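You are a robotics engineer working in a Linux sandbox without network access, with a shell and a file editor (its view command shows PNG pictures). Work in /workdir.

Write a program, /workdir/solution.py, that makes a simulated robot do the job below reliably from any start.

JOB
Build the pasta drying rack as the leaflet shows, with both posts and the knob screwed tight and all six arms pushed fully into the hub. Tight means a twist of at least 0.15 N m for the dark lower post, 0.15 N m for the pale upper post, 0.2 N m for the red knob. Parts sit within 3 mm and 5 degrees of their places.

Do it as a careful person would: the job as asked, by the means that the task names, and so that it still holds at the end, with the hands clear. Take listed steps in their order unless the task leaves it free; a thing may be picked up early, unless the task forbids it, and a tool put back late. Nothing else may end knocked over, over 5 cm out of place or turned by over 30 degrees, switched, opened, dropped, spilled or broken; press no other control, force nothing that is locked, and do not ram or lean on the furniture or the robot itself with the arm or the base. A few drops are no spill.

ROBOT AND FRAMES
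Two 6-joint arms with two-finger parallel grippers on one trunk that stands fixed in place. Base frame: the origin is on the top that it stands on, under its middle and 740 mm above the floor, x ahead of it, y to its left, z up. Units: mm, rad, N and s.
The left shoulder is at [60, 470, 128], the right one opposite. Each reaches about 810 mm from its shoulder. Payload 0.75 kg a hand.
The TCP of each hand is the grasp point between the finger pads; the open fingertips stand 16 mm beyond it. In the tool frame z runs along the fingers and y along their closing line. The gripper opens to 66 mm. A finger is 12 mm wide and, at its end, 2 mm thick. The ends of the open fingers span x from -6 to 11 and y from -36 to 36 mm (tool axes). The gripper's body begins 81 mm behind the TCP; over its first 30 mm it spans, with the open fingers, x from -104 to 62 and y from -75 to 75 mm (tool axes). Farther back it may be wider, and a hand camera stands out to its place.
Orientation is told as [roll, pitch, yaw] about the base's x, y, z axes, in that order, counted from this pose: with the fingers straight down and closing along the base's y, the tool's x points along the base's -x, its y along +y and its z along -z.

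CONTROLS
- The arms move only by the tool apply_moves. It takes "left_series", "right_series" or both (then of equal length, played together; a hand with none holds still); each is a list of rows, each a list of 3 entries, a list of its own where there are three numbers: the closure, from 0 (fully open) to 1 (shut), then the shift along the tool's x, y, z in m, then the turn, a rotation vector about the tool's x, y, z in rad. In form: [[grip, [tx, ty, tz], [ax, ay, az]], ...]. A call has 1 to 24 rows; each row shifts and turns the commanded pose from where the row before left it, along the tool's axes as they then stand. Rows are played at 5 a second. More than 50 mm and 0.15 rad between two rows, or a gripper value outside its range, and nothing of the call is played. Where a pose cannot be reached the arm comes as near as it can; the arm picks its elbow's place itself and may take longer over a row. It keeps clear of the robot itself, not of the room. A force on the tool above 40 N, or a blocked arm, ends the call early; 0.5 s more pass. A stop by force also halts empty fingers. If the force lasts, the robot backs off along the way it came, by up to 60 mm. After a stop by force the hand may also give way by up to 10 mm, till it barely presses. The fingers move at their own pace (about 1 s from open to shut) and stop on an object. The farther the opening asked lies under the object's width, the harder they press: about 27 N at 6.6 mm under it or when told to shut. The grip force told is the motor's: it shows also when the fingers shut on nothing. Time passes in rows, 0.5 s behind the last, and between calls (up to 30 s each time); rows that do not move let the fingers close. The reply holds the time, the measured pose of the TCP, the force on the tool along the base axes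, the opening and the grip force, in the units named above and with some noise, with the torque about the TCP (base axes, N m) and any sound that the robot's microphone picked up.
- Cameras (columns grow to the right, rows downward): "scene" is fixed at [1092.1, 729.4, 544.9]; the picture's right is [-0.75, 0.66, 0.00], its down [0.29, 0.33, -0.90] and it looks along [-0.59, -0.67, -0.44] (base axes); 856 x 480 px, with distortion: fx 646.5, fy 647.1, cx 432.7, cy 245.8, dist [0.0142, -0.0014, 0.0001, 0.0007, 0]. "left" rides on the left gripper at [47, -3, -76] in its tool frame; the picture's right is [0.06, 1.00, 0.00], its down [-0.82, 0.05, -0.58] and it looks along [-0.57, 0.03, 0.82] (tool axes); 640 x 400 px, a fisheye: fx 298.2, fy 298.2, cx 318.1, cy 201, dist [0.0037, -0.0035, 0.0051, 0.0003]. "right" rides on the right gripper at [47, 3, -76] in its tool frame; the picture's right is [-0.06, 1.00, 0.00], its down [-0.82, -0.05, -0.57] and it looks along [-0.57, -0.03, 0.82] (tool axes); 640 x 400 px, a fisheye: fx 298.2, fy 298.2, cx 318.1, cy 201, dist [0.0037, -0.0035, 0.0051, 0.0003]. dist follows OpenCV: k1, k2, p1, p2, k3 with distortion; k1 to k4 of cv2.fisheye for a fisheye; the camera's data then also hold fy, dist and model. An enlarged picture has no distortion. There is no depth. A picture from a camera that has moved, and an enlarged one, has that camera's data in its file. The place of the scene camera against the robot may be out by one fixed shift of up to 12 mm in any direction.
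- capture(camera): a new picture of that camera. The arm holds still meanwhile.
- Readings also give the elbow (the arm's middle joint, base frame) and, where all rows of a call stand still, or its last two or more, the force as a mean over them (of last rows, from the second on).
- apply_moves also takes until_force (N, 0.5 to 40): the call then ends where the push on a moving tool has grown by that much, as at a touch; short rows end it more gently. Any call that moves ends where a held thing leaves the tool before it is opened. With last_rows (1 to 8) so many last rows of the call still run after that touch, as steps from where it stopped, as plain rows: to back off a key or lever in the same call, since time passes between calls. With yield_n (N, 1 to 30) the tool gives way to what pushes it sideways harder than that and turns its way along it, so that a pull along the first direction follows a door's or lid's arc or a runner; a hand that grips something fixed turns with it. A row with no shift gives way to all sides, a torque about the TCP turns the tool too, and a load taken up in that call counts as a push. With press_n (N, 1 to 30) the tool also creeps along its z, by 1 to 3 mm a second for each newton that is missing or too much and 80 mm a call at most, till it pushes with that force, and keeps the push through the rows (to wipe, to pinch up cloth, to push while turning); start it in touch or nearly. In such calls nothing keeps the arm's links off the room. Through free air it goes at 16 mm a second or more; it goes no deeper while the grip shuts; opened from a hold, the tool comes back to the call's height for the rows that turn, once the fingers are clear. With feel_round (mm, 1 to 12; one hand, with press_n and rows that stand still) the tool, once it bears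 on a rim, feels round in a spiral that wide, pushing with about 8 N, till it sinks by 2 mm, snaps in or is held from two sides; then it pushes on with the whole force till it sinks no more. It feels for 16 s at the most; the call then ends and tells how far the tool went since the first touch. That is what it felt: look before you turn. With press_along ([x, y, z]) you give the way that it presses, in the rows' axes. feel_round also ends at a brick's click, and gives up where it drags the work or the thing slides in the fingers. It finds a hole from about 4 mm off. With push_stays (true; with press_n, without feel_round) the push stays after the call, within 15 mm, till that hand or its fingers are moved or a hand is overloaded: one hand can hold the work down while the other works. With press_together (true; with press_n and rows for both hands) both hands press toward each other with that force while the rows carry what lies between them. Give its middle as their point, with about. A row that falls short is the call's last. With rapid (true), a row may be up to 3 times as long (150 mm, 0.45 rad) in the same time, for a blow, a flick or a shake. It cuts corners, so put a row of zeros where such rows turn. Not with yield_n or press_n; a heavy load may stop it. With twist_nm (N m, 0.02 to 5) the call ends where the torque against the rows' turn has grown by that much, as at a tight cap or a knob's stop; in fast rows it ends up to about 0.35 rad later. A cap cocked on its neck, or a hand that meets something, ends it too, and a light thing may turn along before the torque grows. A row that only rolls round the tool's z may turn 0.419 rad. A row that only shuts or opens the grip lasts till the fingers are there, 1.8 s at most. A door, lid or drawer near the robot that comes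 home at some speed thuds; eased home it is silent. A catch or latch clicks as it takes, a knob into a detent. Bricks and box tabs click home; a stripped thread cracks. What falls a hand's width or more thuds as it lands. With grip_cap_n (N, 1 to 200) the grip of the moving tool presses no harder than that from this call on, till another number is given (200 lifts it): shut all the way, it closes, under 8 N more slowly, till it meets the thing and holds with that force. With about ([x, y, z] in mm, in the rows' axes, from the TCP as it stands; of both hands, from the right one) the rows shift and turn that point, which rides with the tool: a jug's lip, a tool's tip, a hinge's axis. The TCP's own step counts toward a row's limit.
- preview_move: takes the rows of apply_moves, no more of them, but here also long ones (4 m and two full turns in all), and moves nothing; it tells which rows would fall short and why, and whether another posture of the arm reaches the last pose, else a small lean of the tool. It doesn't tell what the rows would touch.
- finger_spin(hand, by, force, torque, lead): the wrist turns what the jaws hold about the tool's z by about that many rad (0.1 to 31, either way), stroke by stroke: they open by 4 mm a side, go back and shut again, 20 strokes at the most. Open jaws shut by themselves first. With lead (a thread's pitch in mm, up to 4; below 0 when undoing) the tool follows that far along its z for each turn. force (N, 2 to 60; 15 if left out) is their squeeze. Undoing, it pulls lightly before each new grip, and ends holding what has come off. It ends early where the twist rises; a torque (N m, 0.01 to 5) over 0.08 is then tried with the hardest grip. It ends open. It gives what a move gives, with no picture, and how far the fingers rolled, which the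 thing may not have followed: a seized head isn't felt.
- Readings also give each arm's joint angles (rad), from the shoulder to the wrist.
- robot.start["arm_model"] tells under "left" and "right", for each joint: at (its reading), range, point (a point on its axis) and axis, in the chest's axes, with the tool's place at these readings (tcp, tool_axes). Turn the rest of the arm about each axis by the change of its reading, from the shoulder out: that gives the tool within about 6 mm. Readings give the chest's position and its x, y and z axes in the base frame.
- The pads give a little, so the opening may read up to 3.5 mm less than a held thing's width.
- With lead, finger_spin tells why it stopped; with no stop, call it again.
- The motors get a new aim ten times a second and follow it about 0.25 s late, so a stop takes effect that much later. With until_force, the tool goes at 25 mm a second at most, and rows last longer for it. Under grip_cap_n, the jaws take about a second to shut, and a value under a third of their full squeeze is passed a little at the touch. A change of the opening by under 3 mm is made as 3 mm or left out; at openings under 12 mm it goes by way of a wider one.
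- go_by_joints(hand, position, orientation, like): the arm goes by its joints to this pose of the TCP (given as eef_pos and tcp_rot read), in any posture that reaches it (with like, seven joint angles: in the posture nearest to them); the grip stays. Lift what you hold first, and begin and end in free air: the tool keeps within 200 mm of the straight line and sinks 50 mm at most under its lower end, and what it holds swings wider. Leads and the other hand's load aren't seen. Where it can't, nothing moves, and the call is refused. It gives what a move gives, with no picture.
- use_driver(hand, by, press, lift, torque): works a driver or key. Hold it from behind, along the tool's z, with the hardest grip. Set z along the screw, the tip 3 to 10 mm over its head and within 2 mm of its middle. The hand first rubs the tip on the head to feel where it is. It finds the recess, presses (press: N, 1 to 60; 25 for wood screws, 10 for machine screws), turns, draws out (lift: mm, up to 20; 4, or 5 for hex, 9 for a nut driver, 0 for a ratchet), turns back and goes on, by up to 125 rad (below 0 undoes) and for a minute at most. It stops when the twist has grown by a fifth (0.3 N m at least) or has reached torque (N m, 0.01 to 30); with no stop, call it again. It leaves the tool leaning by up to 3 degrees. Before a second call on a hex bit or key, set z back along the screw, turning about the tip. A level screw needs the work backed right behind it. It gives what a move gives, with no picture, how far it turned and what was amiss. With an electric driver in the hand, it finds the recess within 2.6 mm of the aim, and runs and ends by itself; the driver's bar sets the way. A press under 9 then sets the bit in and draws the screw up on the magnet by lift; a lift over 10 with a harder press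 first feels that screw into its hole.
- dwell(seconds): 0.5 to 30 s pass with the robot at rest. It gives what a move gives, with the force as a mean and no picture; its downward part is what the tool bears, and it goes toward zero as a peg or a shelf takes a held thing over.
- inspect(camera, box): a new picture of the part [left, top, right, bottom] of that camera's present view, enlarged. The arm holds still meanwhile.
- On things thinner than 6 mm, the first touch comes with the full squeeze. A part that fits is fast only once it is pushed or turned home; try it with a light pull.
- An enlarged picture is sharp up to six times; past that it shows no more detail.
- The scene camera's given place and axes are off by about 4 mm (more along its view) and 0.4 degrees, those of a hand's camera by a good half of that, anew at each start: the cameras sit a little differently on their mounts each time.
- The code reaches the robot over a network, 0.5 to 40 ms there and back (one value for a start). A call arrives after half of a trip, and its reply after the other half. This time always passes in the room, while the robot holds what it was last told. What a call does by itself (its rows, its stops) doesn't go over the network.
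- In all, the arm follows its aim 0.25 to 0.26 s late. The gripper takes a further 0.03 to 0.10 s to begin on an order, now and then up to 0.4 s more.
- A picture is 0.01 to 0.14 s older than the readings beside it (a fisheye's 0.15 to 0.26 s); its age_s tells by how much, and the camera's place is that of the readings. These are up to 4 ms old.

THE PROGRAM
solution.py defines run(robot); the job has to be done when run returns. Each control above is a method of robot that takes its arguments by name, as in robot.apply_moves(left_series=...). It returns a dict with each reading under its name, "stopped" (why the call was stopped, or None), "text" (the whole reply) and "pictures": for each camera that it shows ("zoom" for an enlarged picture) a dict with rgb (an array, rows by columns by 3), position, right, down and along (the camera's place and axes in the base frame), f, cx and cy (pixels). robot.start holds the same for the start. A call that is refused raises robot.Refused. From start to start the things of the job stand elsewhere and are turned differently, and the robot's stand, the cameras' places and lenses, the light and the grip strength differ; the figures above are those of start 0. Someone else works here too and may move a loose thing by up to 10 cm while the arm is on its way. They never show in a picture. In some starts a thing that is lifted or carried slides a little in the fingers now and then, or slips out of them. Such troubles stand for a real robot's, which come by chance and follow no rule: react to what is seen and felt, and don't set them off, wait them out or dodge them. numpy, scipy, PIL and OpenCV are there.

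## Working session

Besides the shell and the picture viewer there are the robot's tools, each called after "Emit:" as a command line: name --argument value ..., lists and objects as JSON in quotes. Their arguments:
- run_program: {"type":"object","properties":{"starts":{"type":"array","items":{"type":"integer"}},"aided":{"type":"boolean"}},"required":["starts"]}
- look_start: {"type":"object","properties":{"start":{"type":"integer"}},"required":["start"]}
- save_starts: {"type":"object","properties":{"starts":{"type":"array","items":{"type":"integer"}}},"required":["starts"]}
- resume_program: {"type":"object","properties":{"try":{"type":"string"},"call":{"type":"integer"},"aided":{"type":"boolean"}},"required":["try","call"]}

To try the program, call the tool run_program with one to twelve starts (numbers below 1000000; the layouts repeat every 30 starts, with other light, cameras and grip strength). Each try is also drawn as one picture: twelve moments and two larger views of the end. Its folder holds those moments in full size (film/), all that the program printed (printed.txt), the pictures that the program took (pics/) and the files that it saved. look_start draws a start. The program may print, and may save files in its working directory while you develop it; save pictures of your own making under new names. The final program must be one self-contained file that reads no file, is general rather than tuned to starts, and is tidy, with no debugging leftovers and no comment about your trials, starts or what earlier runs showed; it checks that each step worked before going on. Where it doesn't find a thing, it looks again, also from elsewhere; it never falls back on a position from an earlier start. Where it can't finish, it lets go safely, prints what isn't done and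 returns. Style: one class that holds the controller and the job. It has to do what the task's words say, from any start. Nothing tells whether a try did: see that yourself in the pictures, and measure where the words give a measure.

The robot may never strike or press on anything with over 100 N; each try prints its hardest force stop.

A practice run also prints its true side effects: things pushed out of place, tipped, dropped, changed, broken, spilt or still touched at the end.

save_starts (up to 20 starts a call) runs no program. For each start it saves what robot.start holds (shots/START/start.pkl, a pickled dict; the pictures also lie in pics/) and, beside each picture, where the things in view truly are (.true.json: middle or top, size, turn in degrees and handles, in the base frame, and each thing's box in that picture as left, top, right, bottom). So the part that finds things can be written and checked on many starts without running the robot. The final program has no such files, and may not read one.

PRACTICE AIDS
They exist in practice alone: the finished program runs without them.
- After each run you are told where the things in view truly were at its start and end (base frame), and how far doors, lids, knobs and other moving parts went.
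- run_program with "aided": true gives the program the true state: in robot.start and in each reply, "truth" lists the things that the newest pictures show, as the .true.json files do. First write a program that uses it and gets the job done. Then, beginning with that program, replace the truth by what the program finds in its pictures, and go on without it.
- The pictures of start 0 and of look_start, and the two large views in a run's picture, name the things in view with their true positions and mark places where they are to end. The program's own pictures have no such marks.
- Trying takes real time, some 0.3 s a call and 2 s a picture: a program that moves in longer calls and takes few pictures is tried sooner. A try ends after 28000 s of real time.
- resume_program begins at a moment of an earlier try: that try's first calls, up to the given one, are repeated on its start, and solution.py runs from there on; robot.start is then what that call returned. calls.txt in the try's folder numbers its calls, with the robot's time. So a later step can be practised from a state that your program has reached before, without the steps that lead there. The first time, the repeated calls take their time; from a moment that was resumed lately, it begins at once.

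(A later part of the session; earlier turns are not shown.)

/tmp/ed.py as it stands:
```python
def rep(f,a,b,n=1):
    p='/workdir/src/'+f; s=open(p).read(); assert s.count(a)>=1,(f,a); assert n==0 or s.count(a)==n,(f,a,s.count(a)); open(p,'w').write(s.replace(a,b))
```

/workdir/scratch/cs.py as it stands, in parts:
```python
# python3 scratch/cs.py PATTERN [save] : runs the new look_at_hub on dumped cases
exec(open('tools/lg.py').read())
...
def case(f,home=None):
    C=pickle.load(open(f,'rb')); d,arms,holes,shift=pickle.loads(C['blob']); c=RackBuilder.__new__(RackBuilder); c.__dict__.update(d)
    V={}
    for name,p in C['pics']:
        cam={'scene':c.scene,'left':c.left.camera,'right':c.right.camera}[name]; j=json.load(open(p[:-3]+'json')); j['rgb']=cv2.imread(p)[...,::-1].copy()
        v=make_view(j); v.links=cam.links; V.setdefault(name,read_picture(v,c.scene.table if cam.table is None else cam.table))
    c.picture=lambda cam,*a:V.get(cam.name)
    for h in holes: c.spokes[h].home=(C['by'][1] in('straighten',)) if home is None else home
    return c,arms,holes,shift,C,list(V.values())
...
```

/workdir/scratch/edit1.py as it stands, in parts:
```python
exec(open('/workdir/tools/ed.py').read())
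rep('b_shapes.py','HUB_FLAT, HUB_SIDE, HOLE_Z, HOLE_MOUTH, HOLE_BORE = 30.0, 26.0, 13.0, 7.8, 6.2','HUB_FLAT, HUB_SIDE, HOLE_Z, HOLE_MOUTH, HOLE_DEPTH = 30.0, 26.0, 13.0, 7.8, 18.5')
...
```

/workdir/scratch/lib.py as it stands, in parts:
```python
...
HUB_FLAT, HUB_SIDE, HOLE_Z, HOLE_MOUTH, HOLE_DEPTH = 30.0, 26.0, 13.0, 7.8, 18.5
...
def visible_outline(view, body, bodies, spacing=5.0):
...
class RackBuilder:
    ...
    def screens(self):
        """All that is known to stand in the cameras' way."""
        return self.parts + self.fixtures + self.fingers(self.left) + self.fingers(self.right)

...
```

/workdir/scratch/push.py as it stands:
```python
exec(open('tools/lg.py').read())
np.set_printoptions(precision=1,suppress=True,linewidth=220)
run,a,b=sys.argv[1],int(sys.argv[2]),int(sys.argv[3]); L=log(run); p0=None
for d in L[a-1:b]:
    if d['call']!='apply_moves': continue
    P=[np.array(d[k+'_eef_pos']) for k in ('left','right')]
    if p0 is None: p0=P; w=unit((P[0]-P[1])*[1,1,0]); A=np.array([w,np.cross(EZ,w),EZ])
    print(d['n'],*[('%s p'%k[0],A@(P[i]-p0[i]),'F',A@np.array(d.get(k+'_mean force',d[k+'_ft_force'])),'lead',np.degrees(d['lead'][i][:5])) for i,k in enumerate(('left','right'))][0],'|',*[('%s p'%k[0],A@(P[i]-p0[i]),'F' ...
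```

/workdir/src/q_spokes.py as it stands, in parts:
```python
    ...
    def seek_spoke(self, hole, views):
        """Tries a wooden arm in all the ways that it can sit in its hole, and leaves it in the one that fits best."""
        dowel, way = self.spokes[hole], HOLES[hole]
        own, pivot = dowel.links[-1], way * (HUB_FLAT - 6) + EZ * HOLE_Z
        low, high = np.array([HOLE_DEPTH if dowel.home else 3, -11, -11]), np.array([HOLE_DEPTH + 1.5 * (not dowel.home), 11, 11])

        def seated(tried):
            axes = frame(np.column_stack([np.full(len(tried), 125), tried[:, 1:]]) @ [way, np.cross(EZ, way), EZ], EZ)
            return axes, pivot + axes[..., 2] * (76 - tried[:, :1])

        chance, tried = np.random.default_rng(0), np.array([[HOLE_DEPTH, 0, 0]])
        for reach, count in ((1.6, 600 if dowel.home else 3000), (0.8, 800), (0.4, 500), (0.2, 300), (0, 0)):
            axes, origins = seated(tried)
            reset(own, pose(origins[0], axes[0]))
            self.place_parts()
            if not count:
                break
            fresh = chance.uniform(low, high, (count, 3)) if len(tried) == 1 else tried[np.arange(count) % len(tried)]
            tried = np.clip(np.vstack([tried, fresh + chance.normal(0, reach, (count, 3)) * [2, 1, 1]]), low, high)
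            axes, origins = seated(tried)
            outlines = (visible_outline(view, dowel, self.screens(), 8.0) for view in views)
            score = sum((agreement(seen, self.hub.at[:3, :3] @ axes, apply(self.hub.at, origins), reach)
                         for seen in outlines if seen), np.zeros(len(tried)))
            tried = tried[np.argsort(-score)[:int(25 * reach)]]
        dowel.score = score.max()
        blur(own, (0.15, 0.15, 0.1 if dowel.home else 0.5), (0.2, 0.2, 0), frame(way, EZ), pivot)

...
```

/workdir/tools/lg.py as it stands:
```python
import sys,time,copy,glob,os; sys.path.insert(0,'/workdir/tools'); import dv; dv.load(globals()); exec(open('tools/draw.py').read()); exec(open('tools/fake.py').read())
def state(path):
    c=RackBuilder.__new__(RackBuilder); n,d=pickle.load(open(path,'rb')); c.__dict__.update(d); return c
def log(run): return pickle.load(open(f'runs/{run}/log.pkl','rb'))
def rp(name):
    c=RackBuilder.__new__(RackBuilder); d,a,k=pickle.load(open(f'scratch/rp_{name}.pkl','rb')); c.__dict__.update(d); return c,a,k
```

View /workdir/scratch/a.png

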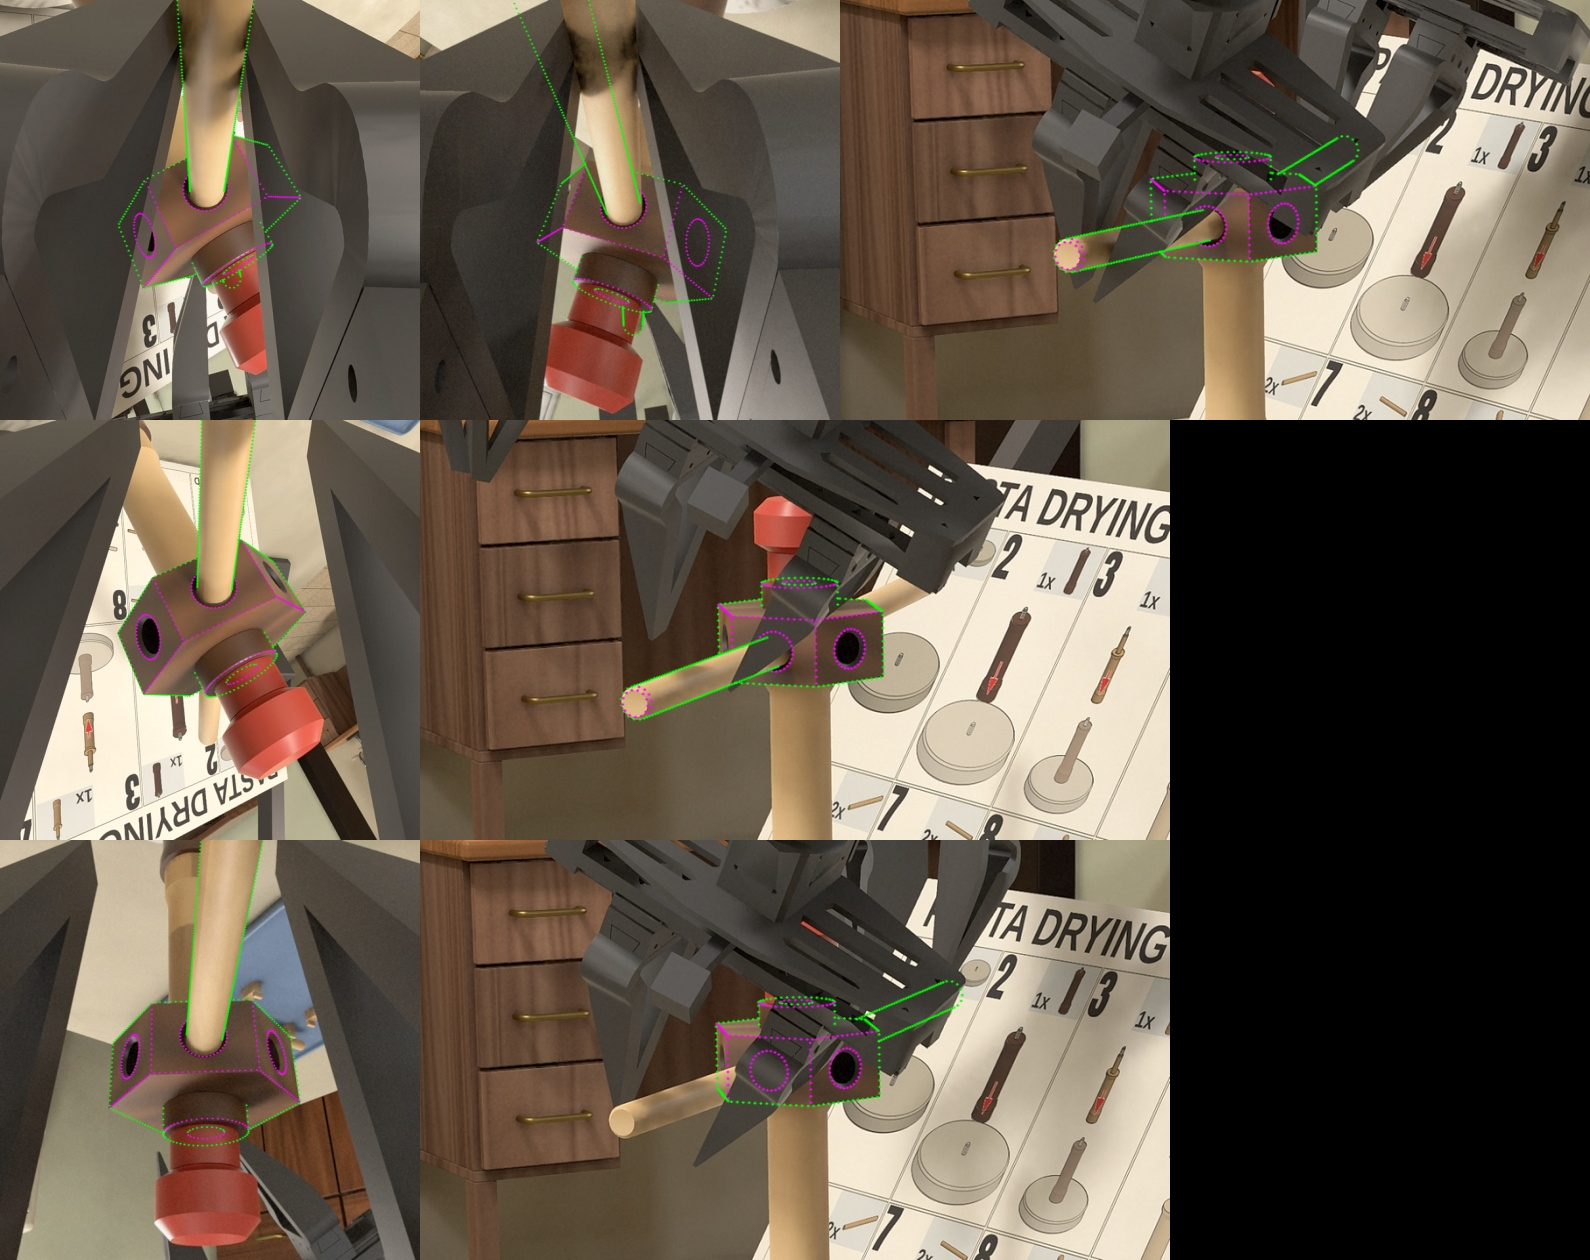

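```bash
cd /workdir; python3 - <<'E'
exec(open('/workdir/tools/ed.py').read())
rep('q_spokes.py','''        chance, tried = np.random.default_rng(0), np.array([[HOLE_DEPTH, 0, 0]])
''','''        chance, tried, before = np.random.default_rng(0), np.array([[HOLE_DEPTH, 0, 0]]), own.at[:3, 3]
''')
rep('q_spokes.py','''visible_outline(view, dowel, self.screens(), 8.0)''','''visible_outline(view, dowel, self.parts, 8.0)''')
rep('q_spokes.py','''for seen in outlines if seen), np.zeros(len(tried)))''','''for seen in outlines if seen), -0.004 * ((origins - before) ** 2).sum(1))''')
s=open('scratch/cs.py').read()
s=s.replace("(C['by'][1] in('straighten',))","(C['by'][1] in('straighten','pinch_spokes'))")
open('scratch/cs.py','w').write(s)
E
cat scratch/dump?.txt | wc -l; (OMP_NUM_THREADS=1 python3 scratch/cs.py '1[46]_*' > scratch/o1.txt &) ; OMP_NUM_THREADS=1 python3 scratch/cs.py '[02589]_*' > scratch/o2.txt;  OMP_NUM_THREADS=1 python3 scratch/cs.py '1[17]_*' >> scratch/o2.txt; cat scratch/o1.txt scratch/o2.txt > scratch/o.txt; wc -l < scratch/o.txt; grep -c "old 0" scratch/o.txt; grep "new 0" scratch/o.txt; grep push_h scratch/o.txt | sed -E 's/ s[0-9]+[ 0-9/]*//g; s/push_h old . new . //' | paste - - 
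```

```text
6
205
38
5_0694 push_h old 0 new 0 | d5.1 [-0.9  1.8] s11 177/199 0/0 0/0 | d20.0 [ 1.9 -1.4] s9 0/0 77/145 5/83
5_0705 is_fil old 1 new 0 | d12.3 [-2.7  0.7] s3 32/103
8_0857 is_fil old 0 new 0 | d15.0 [ 0.3 -3.2] s5 15/31 13/154
8_0865 is_fil old 0 new 0 | d13.5 [ 3.4 -0.8] s3 15/164
9_0709 straig old 0 new 0 | d18.4 [-3.4  3.1] s19 95/110 22/24 68/68 | d18.5 [-0.5 -4.1] s6 0/0 45/100 0/12
14_0644 | d5.9 [-0.1 -1.2]| d5.9 [ 1.5 -0.8]	14_0683 | d18.4 [0.2 1.8]| d17.7 [-2.3  2. ]
14_0694 | d18.3 [0.3 1.6]| d17.9 [-2.2  2.2]	14_0740 | d18.2 [ 0.4 -0.1]| d18.1 [-0.7  0. ]
14_0751 | d18.3 [ 0.5 -0.1]| d18.3 [-0.6  0. ]	14_0797 | d18.2 [ 1.2 -1.2]| d18.0 [-1.6 -0.4]
16_0562 | d6.3 [-1.2 -0.8]| d5.7 [ 0.  -0.7]	16_0593 | d18.2 [-0.2  2.2]| d18.0 [0.4 1.6]
16_0746 | d7.4 [-1.9 -1.9]| d6.2 [ 0.4 -0. ]	16_0789 | d19.1 [0.5 0.2]| d18.2 [-0.8  1.5]
16_1018 | d7.0 [-1.7 -1.7]| d6.2 [-0.5  1.1]	16_1053 | d18.6 [-0.2 -0.8]| d18.2 [-0.2  1.1]
0_0672 | d6.0 [-0.6 -1.3]| d6.6 [-0.1  1.6]	0_0711 | d18.2 [-0.4 -0. ]| d18.4 [-0.8  2.3]
0_0863 | d13.7 [0.9 1.3]| d6.8 [ 0.8 -0.2]	0_0895 | d18.2 [-0.9  0.4]| d18.4 [0.5 2.8]
5_0650 | d7.0 [-1.3 -0.6]| d5.2 [ 0.9 -5.1]	5_0694 | d5.1 [-0.9  1.8]| d20.0 [ 1.9 -1.4]
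5_0708 | d18.3 [ 2.  -2.5]| d18.9 [ 2.9 -3.6]	5_0742 | d15.4 [-1.4  2.6]| d17.9 [-0.6 -1.2]
8_0603 | d6.3 [-1.  -1.4]| d6.7 [ 0.7 -2.4]	8_0645 | d18.1 [0.7 2.5]| d18.1 [0.6 0.9]
8_0656 | d18.3 [0.7 2.6]| d18.2 [0.6 0.9]	8_0708 | d18.5 [1.6 0.2]| d17.1 [-1. -0.]
8_1021 | d6.7 [-0.5 -1.3]| d5.6 [0.2 0.3]	8_1059 | d18.3 [ 0.  -1.9]| d17.3 [-1.3  2.5]
8_1070 | d18.4 [ 0.1 -1.8]| d18.0 [-1.4  2.4]	8_1108 | d18.1 [ 1.7 -0.3]| d17.8 [ 0.5 -0.8]
8_1119 | d18.6 [1.6 0.1]| d18.0 [ 0.5 -1. ]	8_1158 | d18.2 [1.2 0.1]| d17.3 [-0.4  0.4]
9_0614 | d12.2 [0.4 0.4]| d6.0 [ 0.3 -0.2]	9_0646 | d17.2 [0.5 1.3]| d17.9 [-0.2  3.2]
9_0657 | d18.1 [0.5 1.7]| d18.0 [-0.   2.8]	9_0689 | d18.1 [ 0.4 -1.4]| d18.5 [-0.8  2.1]
11_0996 | d15.9 [1.2 1.4]| d6.4 [ 1.6 -3.2]	11_1035 | d18.4 [1.3 0.8]| d16.8 [-0.1  3.5]
11_1046 | d18.6 [1.3 0.9]| d16.7 [-0.1  3.4]	11_1057 | d18.4 [1.3 0.9]| d16.9 [-0.1  3.4]
11_1093 | d18.6 [ 0.7 -2. ]| d18.4 [-0.7 -1.3]	11_1104 | d18.5 [ 0.8 -1.9]| d18.6 [-0.6 -1.4]
11_1115 | d18.7 [ 0.7 -2. ]| d18.7 [-0.7 -1.4]	17_0659 | d12.2 [ 0.5 -2.4]| d5.8 [ 1.3 -1.9]
17_0694 | d14.5 [0.4 0.5]| d18.1 [ 0.9 -0.8]	17_0705 | d14.6 [0.3 0.4]| d18.1 [ 0.8 -0.8]
17_0739 | d18.6 [1.5 1.9]| d18.7 [-0.7 -1.8]	17_0750 | d18.7 [1.1 1.4]| d18.1 [-0.9 -1.3]
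17_0784 | d18.9 [ 0.4 -0. ]| d18.1 [-0.5 -1.9]	
```

```bash
cd /workdir; cat > scratch/ovs.py <<'E'
import cv2,numpy as np,sys
ims=[cv2.imread('scratch/ov/%s.jpg'%f) for f in sys.argv[1:]]; w=max(i.shape[1] for i in ims)
cv2.imwrite('scratch/a.png',np.vstack([np.pad(r,((0,0),(0,w-r.shape[1]),(0,0))) for r in ims]))
E
python3 scratch/ovs.py 5_0694 5_0742 8_0857
```

```text
(no output)
```

View /workdir/scratch/a.png

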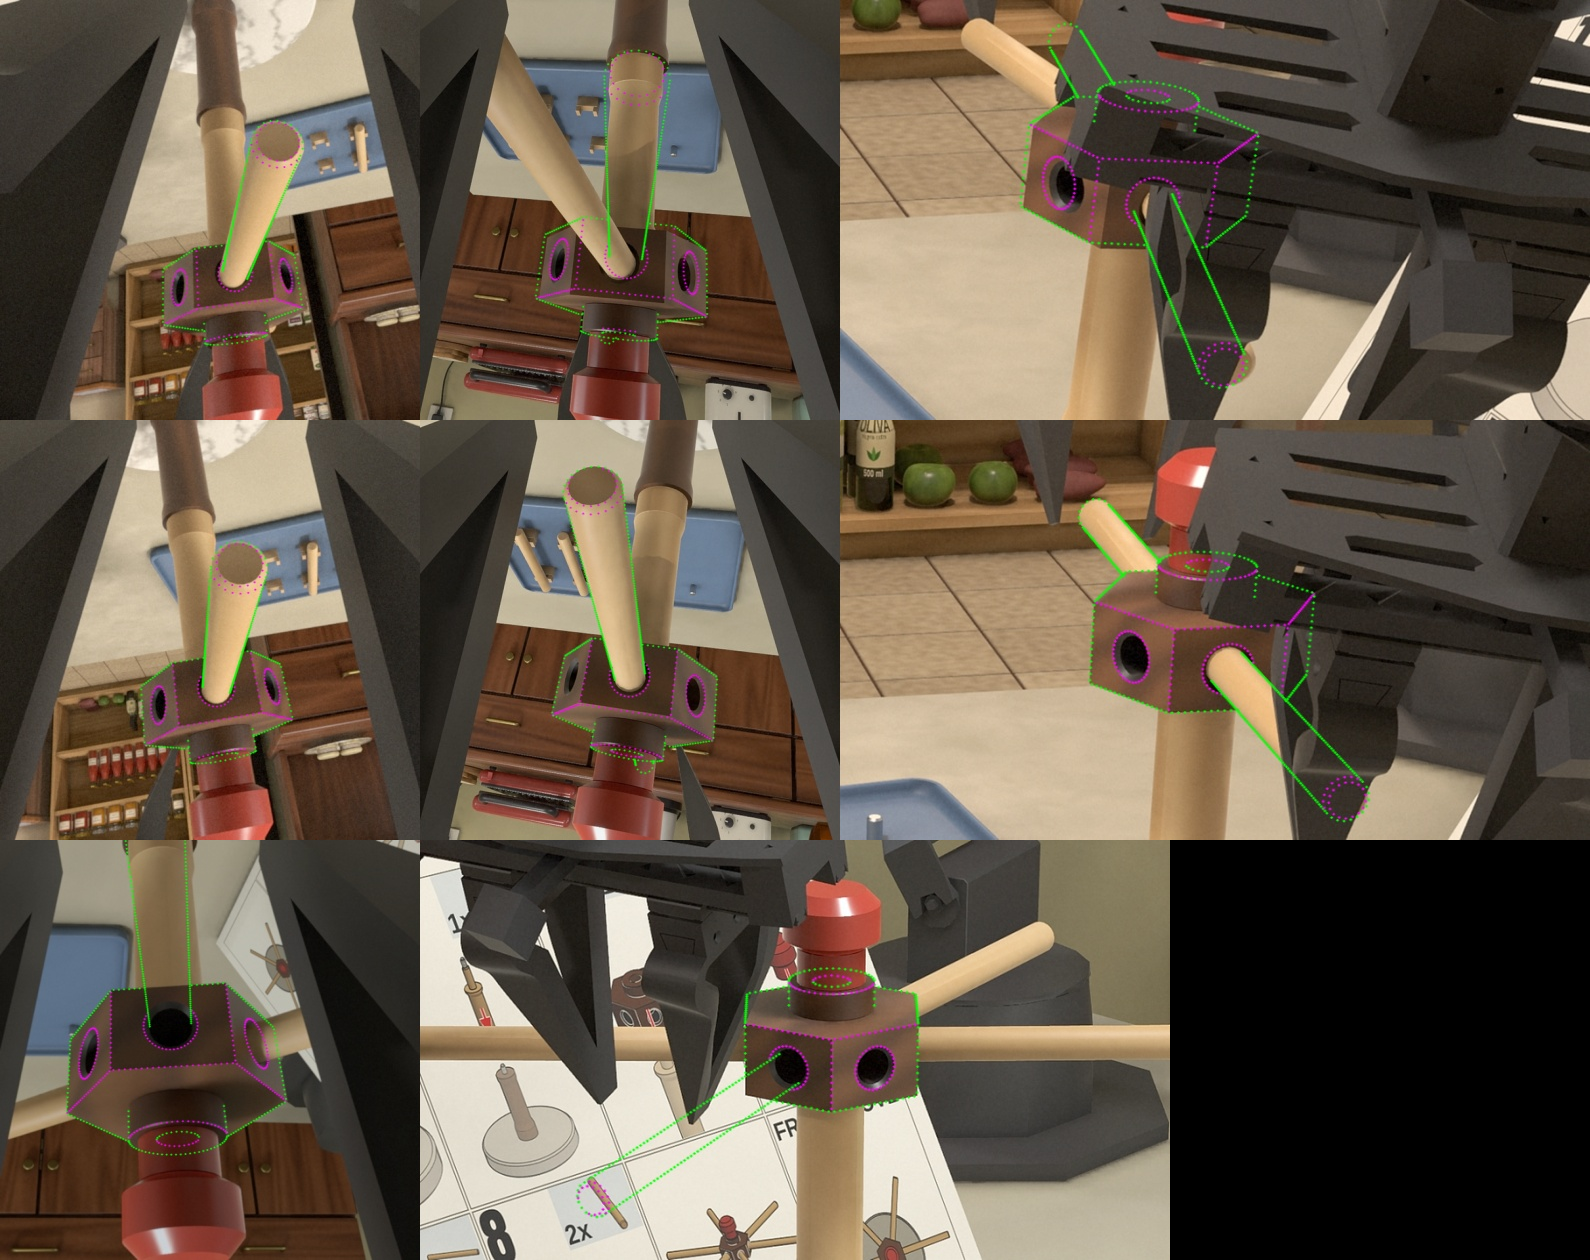

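```bash
cd /workdir; show(){ awk -v a=$2 -v b=$3 '/^\[/{n=substr($1,2)+0} n>=a&&n<=b' runs/026_start$1/log.txt | grep -E "^\[" | grep -v " look " | cut -c1-200; }; show 5 625 700; python3 scratch/push.py 026_start5 652 694 | sed -E 's/lead \[[^]]*\]//g'; echo; show 8 806 1013
```

```text
[639] try right 2 5 roll 0 [-0.2   0.64  3.96] [402.45  75.99 214.28]
[642] try right 2 13.50 roll 0 [ 0.05 -4.19  7.09] [404.95  79.21 214.84]
[642] CAUGHT right 2 az -97 twist 0 rho 0
[671] WATCH 6 hub [389.2  63.5 214.3] yaw 84.6 depth [ 7.  18.7] off80 [-1.4 -0.5] [ 0.1 -1.5] F [9.9, 16.0] |F| [15, 26]
[679] WATCH 12 hub [388.4  87.2 214.4] yaw 108.4 depth [ 7.  18.7] off80 [-1.4 -0.5] [ 0.1 -1.5] F [21.5, 15.3] |F| [19, 34]
[687] WATCH 18 hub [389.1  94.  214.6] yaw 108.5 depth [ 7.  18.7] off80 [-1.4 -0.4] [ 0.1 -1.5] F [24.2, 21.8] |F| [19, 36]
[700] TROUBLE fit_pair the hub or a wooden arm at it is not seen where it should be Traceback (most recent call last):
654 l p [0. 0. 0.] F [ 0.8  2.2 -1. ]  | r p [0. 0. 0.] F [-5.4  3.6 -3.8] 
655 l p [0.1 0.1 1.6] F [ 0.2 -2.5 -1.8]  | r p [ 0.1 -0.1  0.2] F [-4.7  3.  -4.2] 
656 l p [ 4.1 -0.8  1.4] F [ 3.7  0.4 -3. ]  | r p [13.6 -5.8 -9.1] F [-16.8   8.   -7.3] 
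657 l p [ 5.1 -1.   1.5] F [ 4.5  0.5 -3.7]  | r p [14.7 -5.3 -8.8] F [-3.7 -3.8  2.9] 
658 l p [ 5.7 -1.4  1.5] F [ 4.3  0.2 -3. ]  | r p [15.4 -4.8 -9.9] F [-1.8 -7.4  4.3] 
659 l p [ 6.5 -1.7  1.6] F [ 5.5 -0.3 -1.4]  | r p [16.4 -3.9 -9.5] F [-5.4 -4.2  1.7] 
660 l p [ 7.  -1.8  1.8] F [ 5.6 -0.3 -2.1]  | r p [17.1 -3.2 -9.3] F [-8.6 -4.3  0.2] 
661 l p [ 7.3 -1.9  1.8] F [ 5.7 -1.1 -1.8]  | r p [17.3 -2.9 -8.9] F [-9.5 -2.2 -0.8] 
662 l p [ 7.9 -2.1  1.9] F [ 6.2 -1.1 -1.4]  | r p [17.8 -2.1 -7.9] F [-19.9   4.4  -7.9] 
663 l p [ 8.2 -2.6  2.1] F [ 6.8 -1.7 -2.1]  | r p [18.2 -1.3 -8.1] F [-11.7  -1.3  -0.4] 
664 l p [11.4 -1.6 -1.7] F [  3.6 -10.3   5.4]  | r p [21.3  2.2 -3.9] F [-21.5   5.8  -7.6] 
665 l p [13.8 -1.  -4. ] F [  6.7 -12.7   2.4]  | r p [24.   0.4 -2.5] F [-25.1   5.4  -5.8] 
672 l p [16.1  0.1 -1.7] F [  9.8 -13.4   2.6]  | r p [26.8 -0.6 -0.3] F [-25.5   3.8  -3.5] 
673 l p [18.2  1.9  1. ] F [ 14.2 -12.    2.6]  | r p [29.6 -4.8  0.6] F [-32.4   5.6  -7.5] 
680 l p [19.4  1.8  2.8] F [ 16.2 -11.1   2.2]  | r p [31.1 -5.4  1.1] F [-26.8  -1.4   0.5] 
681 l p [20.   2.   3.2] F [18.7 -2.6 -4.1]  | r p [31.8 -4.8  1.3] F [-35.7   1.   -3.6] 
688 l p [21.7  1.2  5.4] F [11.6 -4.3 -2.9]  | r p [33.5 -2.5  1.7] F [-14.5  -8.7  10.9] 
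689 l p [22.2  1.2  6. ] F [ 7.2 -6.8 -1.6]  | r p [33.7  0.2  1.9] F [-25.8   1.3  -0.9] 
690 l p [23.3  0.8  5.5] F [ 3.5 -8.7 -0.1]  | r p [34.3  1.8  2.4] F [-19.9   1.4   1.8] 
691 l p [25.   0.4  5.1] F [ 2.5 -1.1 -0.2]  | r p [35.6  3.7  4.5] F [-10.8  -0.4  -0.1] 
692 l p [38.4  7.5  6.1] F [-1.7 -9.2  5.3]  | r p [29.6  5.   4.1] F [ 7.6 -7.7  5.7] 
693 l p [38.4  7.6  6. ] F [-1.6 -6.4  2.9]  | r p [29.5  5.   4. ] F [ 8.3 -7.9  5.3] 
694 l p [38.5  7.6  6. ] F [-1.2 -5.   2.3]  | r p [28.3  4.3  3.8] F [ 0.8 -3.3 -0.5] 

[806] try left 1 13.50 roll 0 [-0.39  0.81  7.38] [392.91  -3.09 215.41]
[806] CAUGHT left 1 az 104 twist 0 rho 0
[817] grasp arm ('right', np.float64(0.9), np.int64(12), np.float64(36.0), 110, array([-10.16,   0.  ,   5.79]), array([-0.35, -0.  , -0.94]))
[851] try right 4 5 roll 0 [-0.15 -1.32  4.53] [392.38   2.2  214.74]
[854] try right 4 13.50 roll 0 [ 0.14 -1.84  6.32] [391.65   5.   215.12]
[854] CAUGHT right 4 az -77 twist 0 rho 0
[856]   TEXT ['heard: thud']
[861] TROUBLE fit_pair a wooden arm did not stay in its hole Traceback (most recent call last):
[871] sought arm True [609.87 -84.51   4.45]
[872] grasp arm ('right', np.float64(4.4), np.int64(12), np.float64(30.0), 110, array([-10.16,  -0.  ,  18.29]), array([-0.34, -0.13, -0.93]))
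[911] try right 4 5 roll 0 [ 0.57 -0.39  2.44] [392.1    1.78 214.69]
[925] try right 4 5 roll 0 [0.16 1.08 1.9 ] [392.03   1.86 214.61]
[937] try right 4 5 roll 0 [-1.29  2.89  0.05] [391.91   1.97 214.59]
[954] try right 4 5 roll 0 [-0.07  0.55  2.45] [391.92   1.94 214.54]
[955] TROUBLE fit_pair a wooden arm does not go into its hole 
[979] try right 4 5 roll 0 [1.03 1.18 1.71] [392.07   2.08 214.46]
[995] try right 4 5 roll 0 [0.84 0.92 2.44] [392.38   2.   214.52]
[1010] try right 4 5 roll 0 [-0.24  0.29  4.65] [392.28   1.9  214.59]
[1013] try right 4 13.50 roll 0 [-0.47  0.29  6.7 ] [391.77   5.01 215.08]
[1013] CAUGHT right 4 az -76 twist 0 rho -8
```

```bash
cd /workdir; awk -v a=830 -v b=856 '/^\[/{n=substr($1,2)+0} n>=a&&n<=b' runs/026_start8/log.txt | cut -c1-200;  python3 - <<'E'
import cv2,numpy as np
fs=['026_start8/look_0851.jpg','026_start8/look_0854.jpg','026_start5/look_0642.jpg']
ims=[cv2.imread('runs/'+f) for f in fs]; w=max(i.shape[1] for i in ims)
o=np.vstack([np.pad(r,((0,0),(0,w-r.shape[1]),(0,0))) for r in ims]); cv2.imwrite('scratch/a.png',o)
E
```

```text
[837]   look 0.2s arm+[[189/205]/[150/158]][ 1.5  0.3 -0.2] tool 0.1 1.5
[840]   look 0.7s pale+[[40/51]/[84/84]] hub+[[131/170]/[203/207]] knob+[[55/66]/[119/150]] arm+[[60/95]/[160/165]] tool 0.0 1.6
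[847]   look 0.7s pale+[[45/53]/[80/80]] hub+[[112/154]/[198/201]] knob+[[60/77]/[82/129]] arm+[[57/108]/[159/164]] tool 0.0 0.1
[851]   look 0.6s pale+[[36/49]/[78/78]] hub+[[120/154]/[190/191]] knob+[[71/86]/[60/100]] arm+[[58/86]/[111/141]] tool 0.0 0.3
[851] try right 4 5 roll 0 [-0.15 -1.32  4.53] [392.38   2.2  214.74]
[854]   look 0.6s pale+[[22/30]/[79/80]] hub+[[135/166]/[189/189]] knob+[[70/79]/[53/90]] arm+[[51/86]/[99/134]] tool 0.0 0.8
[854] try right 4 13.50 roll 0 [ 0.14 -1.84  6.32] [391.65   5.   215.12]
[854] CAUGHT right 4 az -77 twist 0 rho 0
[856]   TEXT ['heard: thud']
```

View /workdir/scratch/a.png

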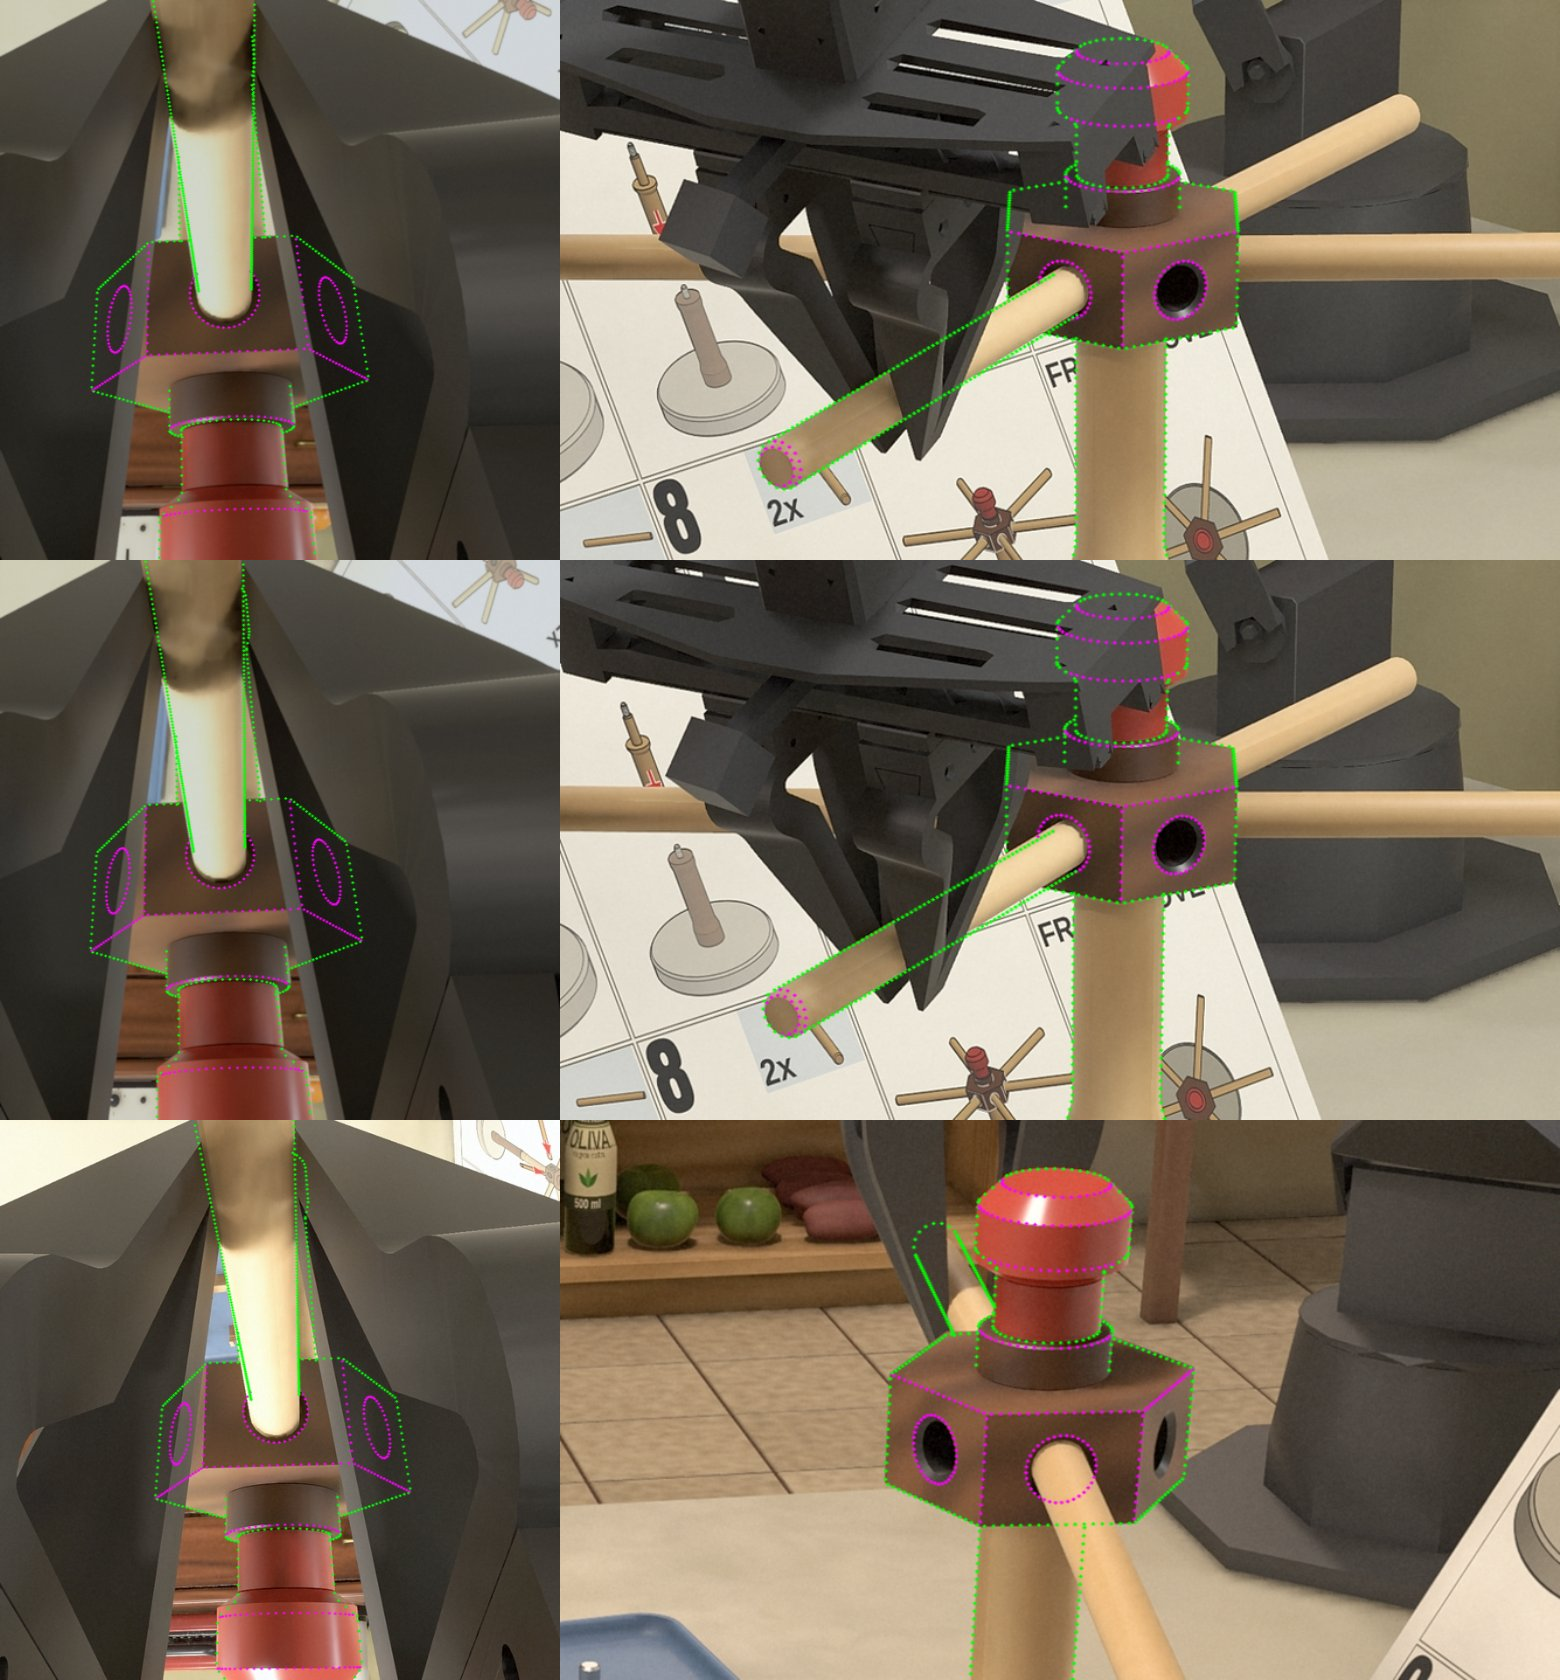

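```bash
cd /workdir; python3 - <<'E'
import re,glob
for f in sorted(glob.glob('runs/026_start*/log.txt')):
    out=[]
    for m in re.finditer(r'try (\w)\w+ (\d) ([\d.]+) roll \S+ \[([^\]]*)\]|(CAUGHT)',open(f).read()):
        if m[5]: out.append('C |'); continue
        v=[float(x) for x in m[4].split()]; out.append('%s>%.1f'%(m[3].replace('.50',''),v[2])+('(%.1f,%.1f)'%(v[0],v[1]) if max(abs(v[0]),abs(v[1]))>0.9 else ''))
    if out: print(f[14:-8],' '.join(out))
E
```

```text
0 5>5.5 13>6.1 C | 5>2.0(1.0,1.1) 5>2.1 5>-0.2(3.0,-5.8) 5>2.7 13>6.3 C | 5>3.4 13>10.9 7>13.7 C | 5>3.0 13>6.1 C |
11 5>5.2 13>13.0 7>9.1 3>4.2 13>15.0 7>7.8 3>5.2 13>16.3 7>15.4 C | 5>4.5 13>6.6 C |
14 5>1.2(-1.6,1.8) 5>4.7 13>6.2 C | 5>4.5 13>5.8 C |
16 5>3.1 13>6.2 C | 5>4.0 13>5.8 C | 5>4.9 13>6.0 C | 5>3.1 13>7.3(1.4,0.6) C | 5>3.8 13>6.3 C | 5>2.7 13>6.4 C |
17 5>2.3 5>3.9 13>12.0 7>8.1 3>5.9 13>12.2 7>12.8 C | 5>3.2 13>5.7 C |
2 5>4.9 13>6.0 C | 5>3.0 13>6.2 C |
5 5>4.2 13>6.8 C | 5>4.0 13>7.1(0.1,-4.2) C |
8 5>4.6 13>6.6 C | 5>4.6 13>5.9 C | 5>4.9 13>7.4 C | 5>4.5(-0.1,-1.3) 13>6.3(0.1,-1.8) C | 5>2.4 5>1.9(0.2,1.1) 5>0.1(-1.3,2.9) 5>2.5 5>1.7(1.0,1.2) 5>2.4(0.8,0.9) 5>4.7 13>6.7 C |
9 5>4.7 13>12.5 7>12.3 C | 5>2.0(-0.5,1.2) 5>4.8 13>6.3 C |
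```

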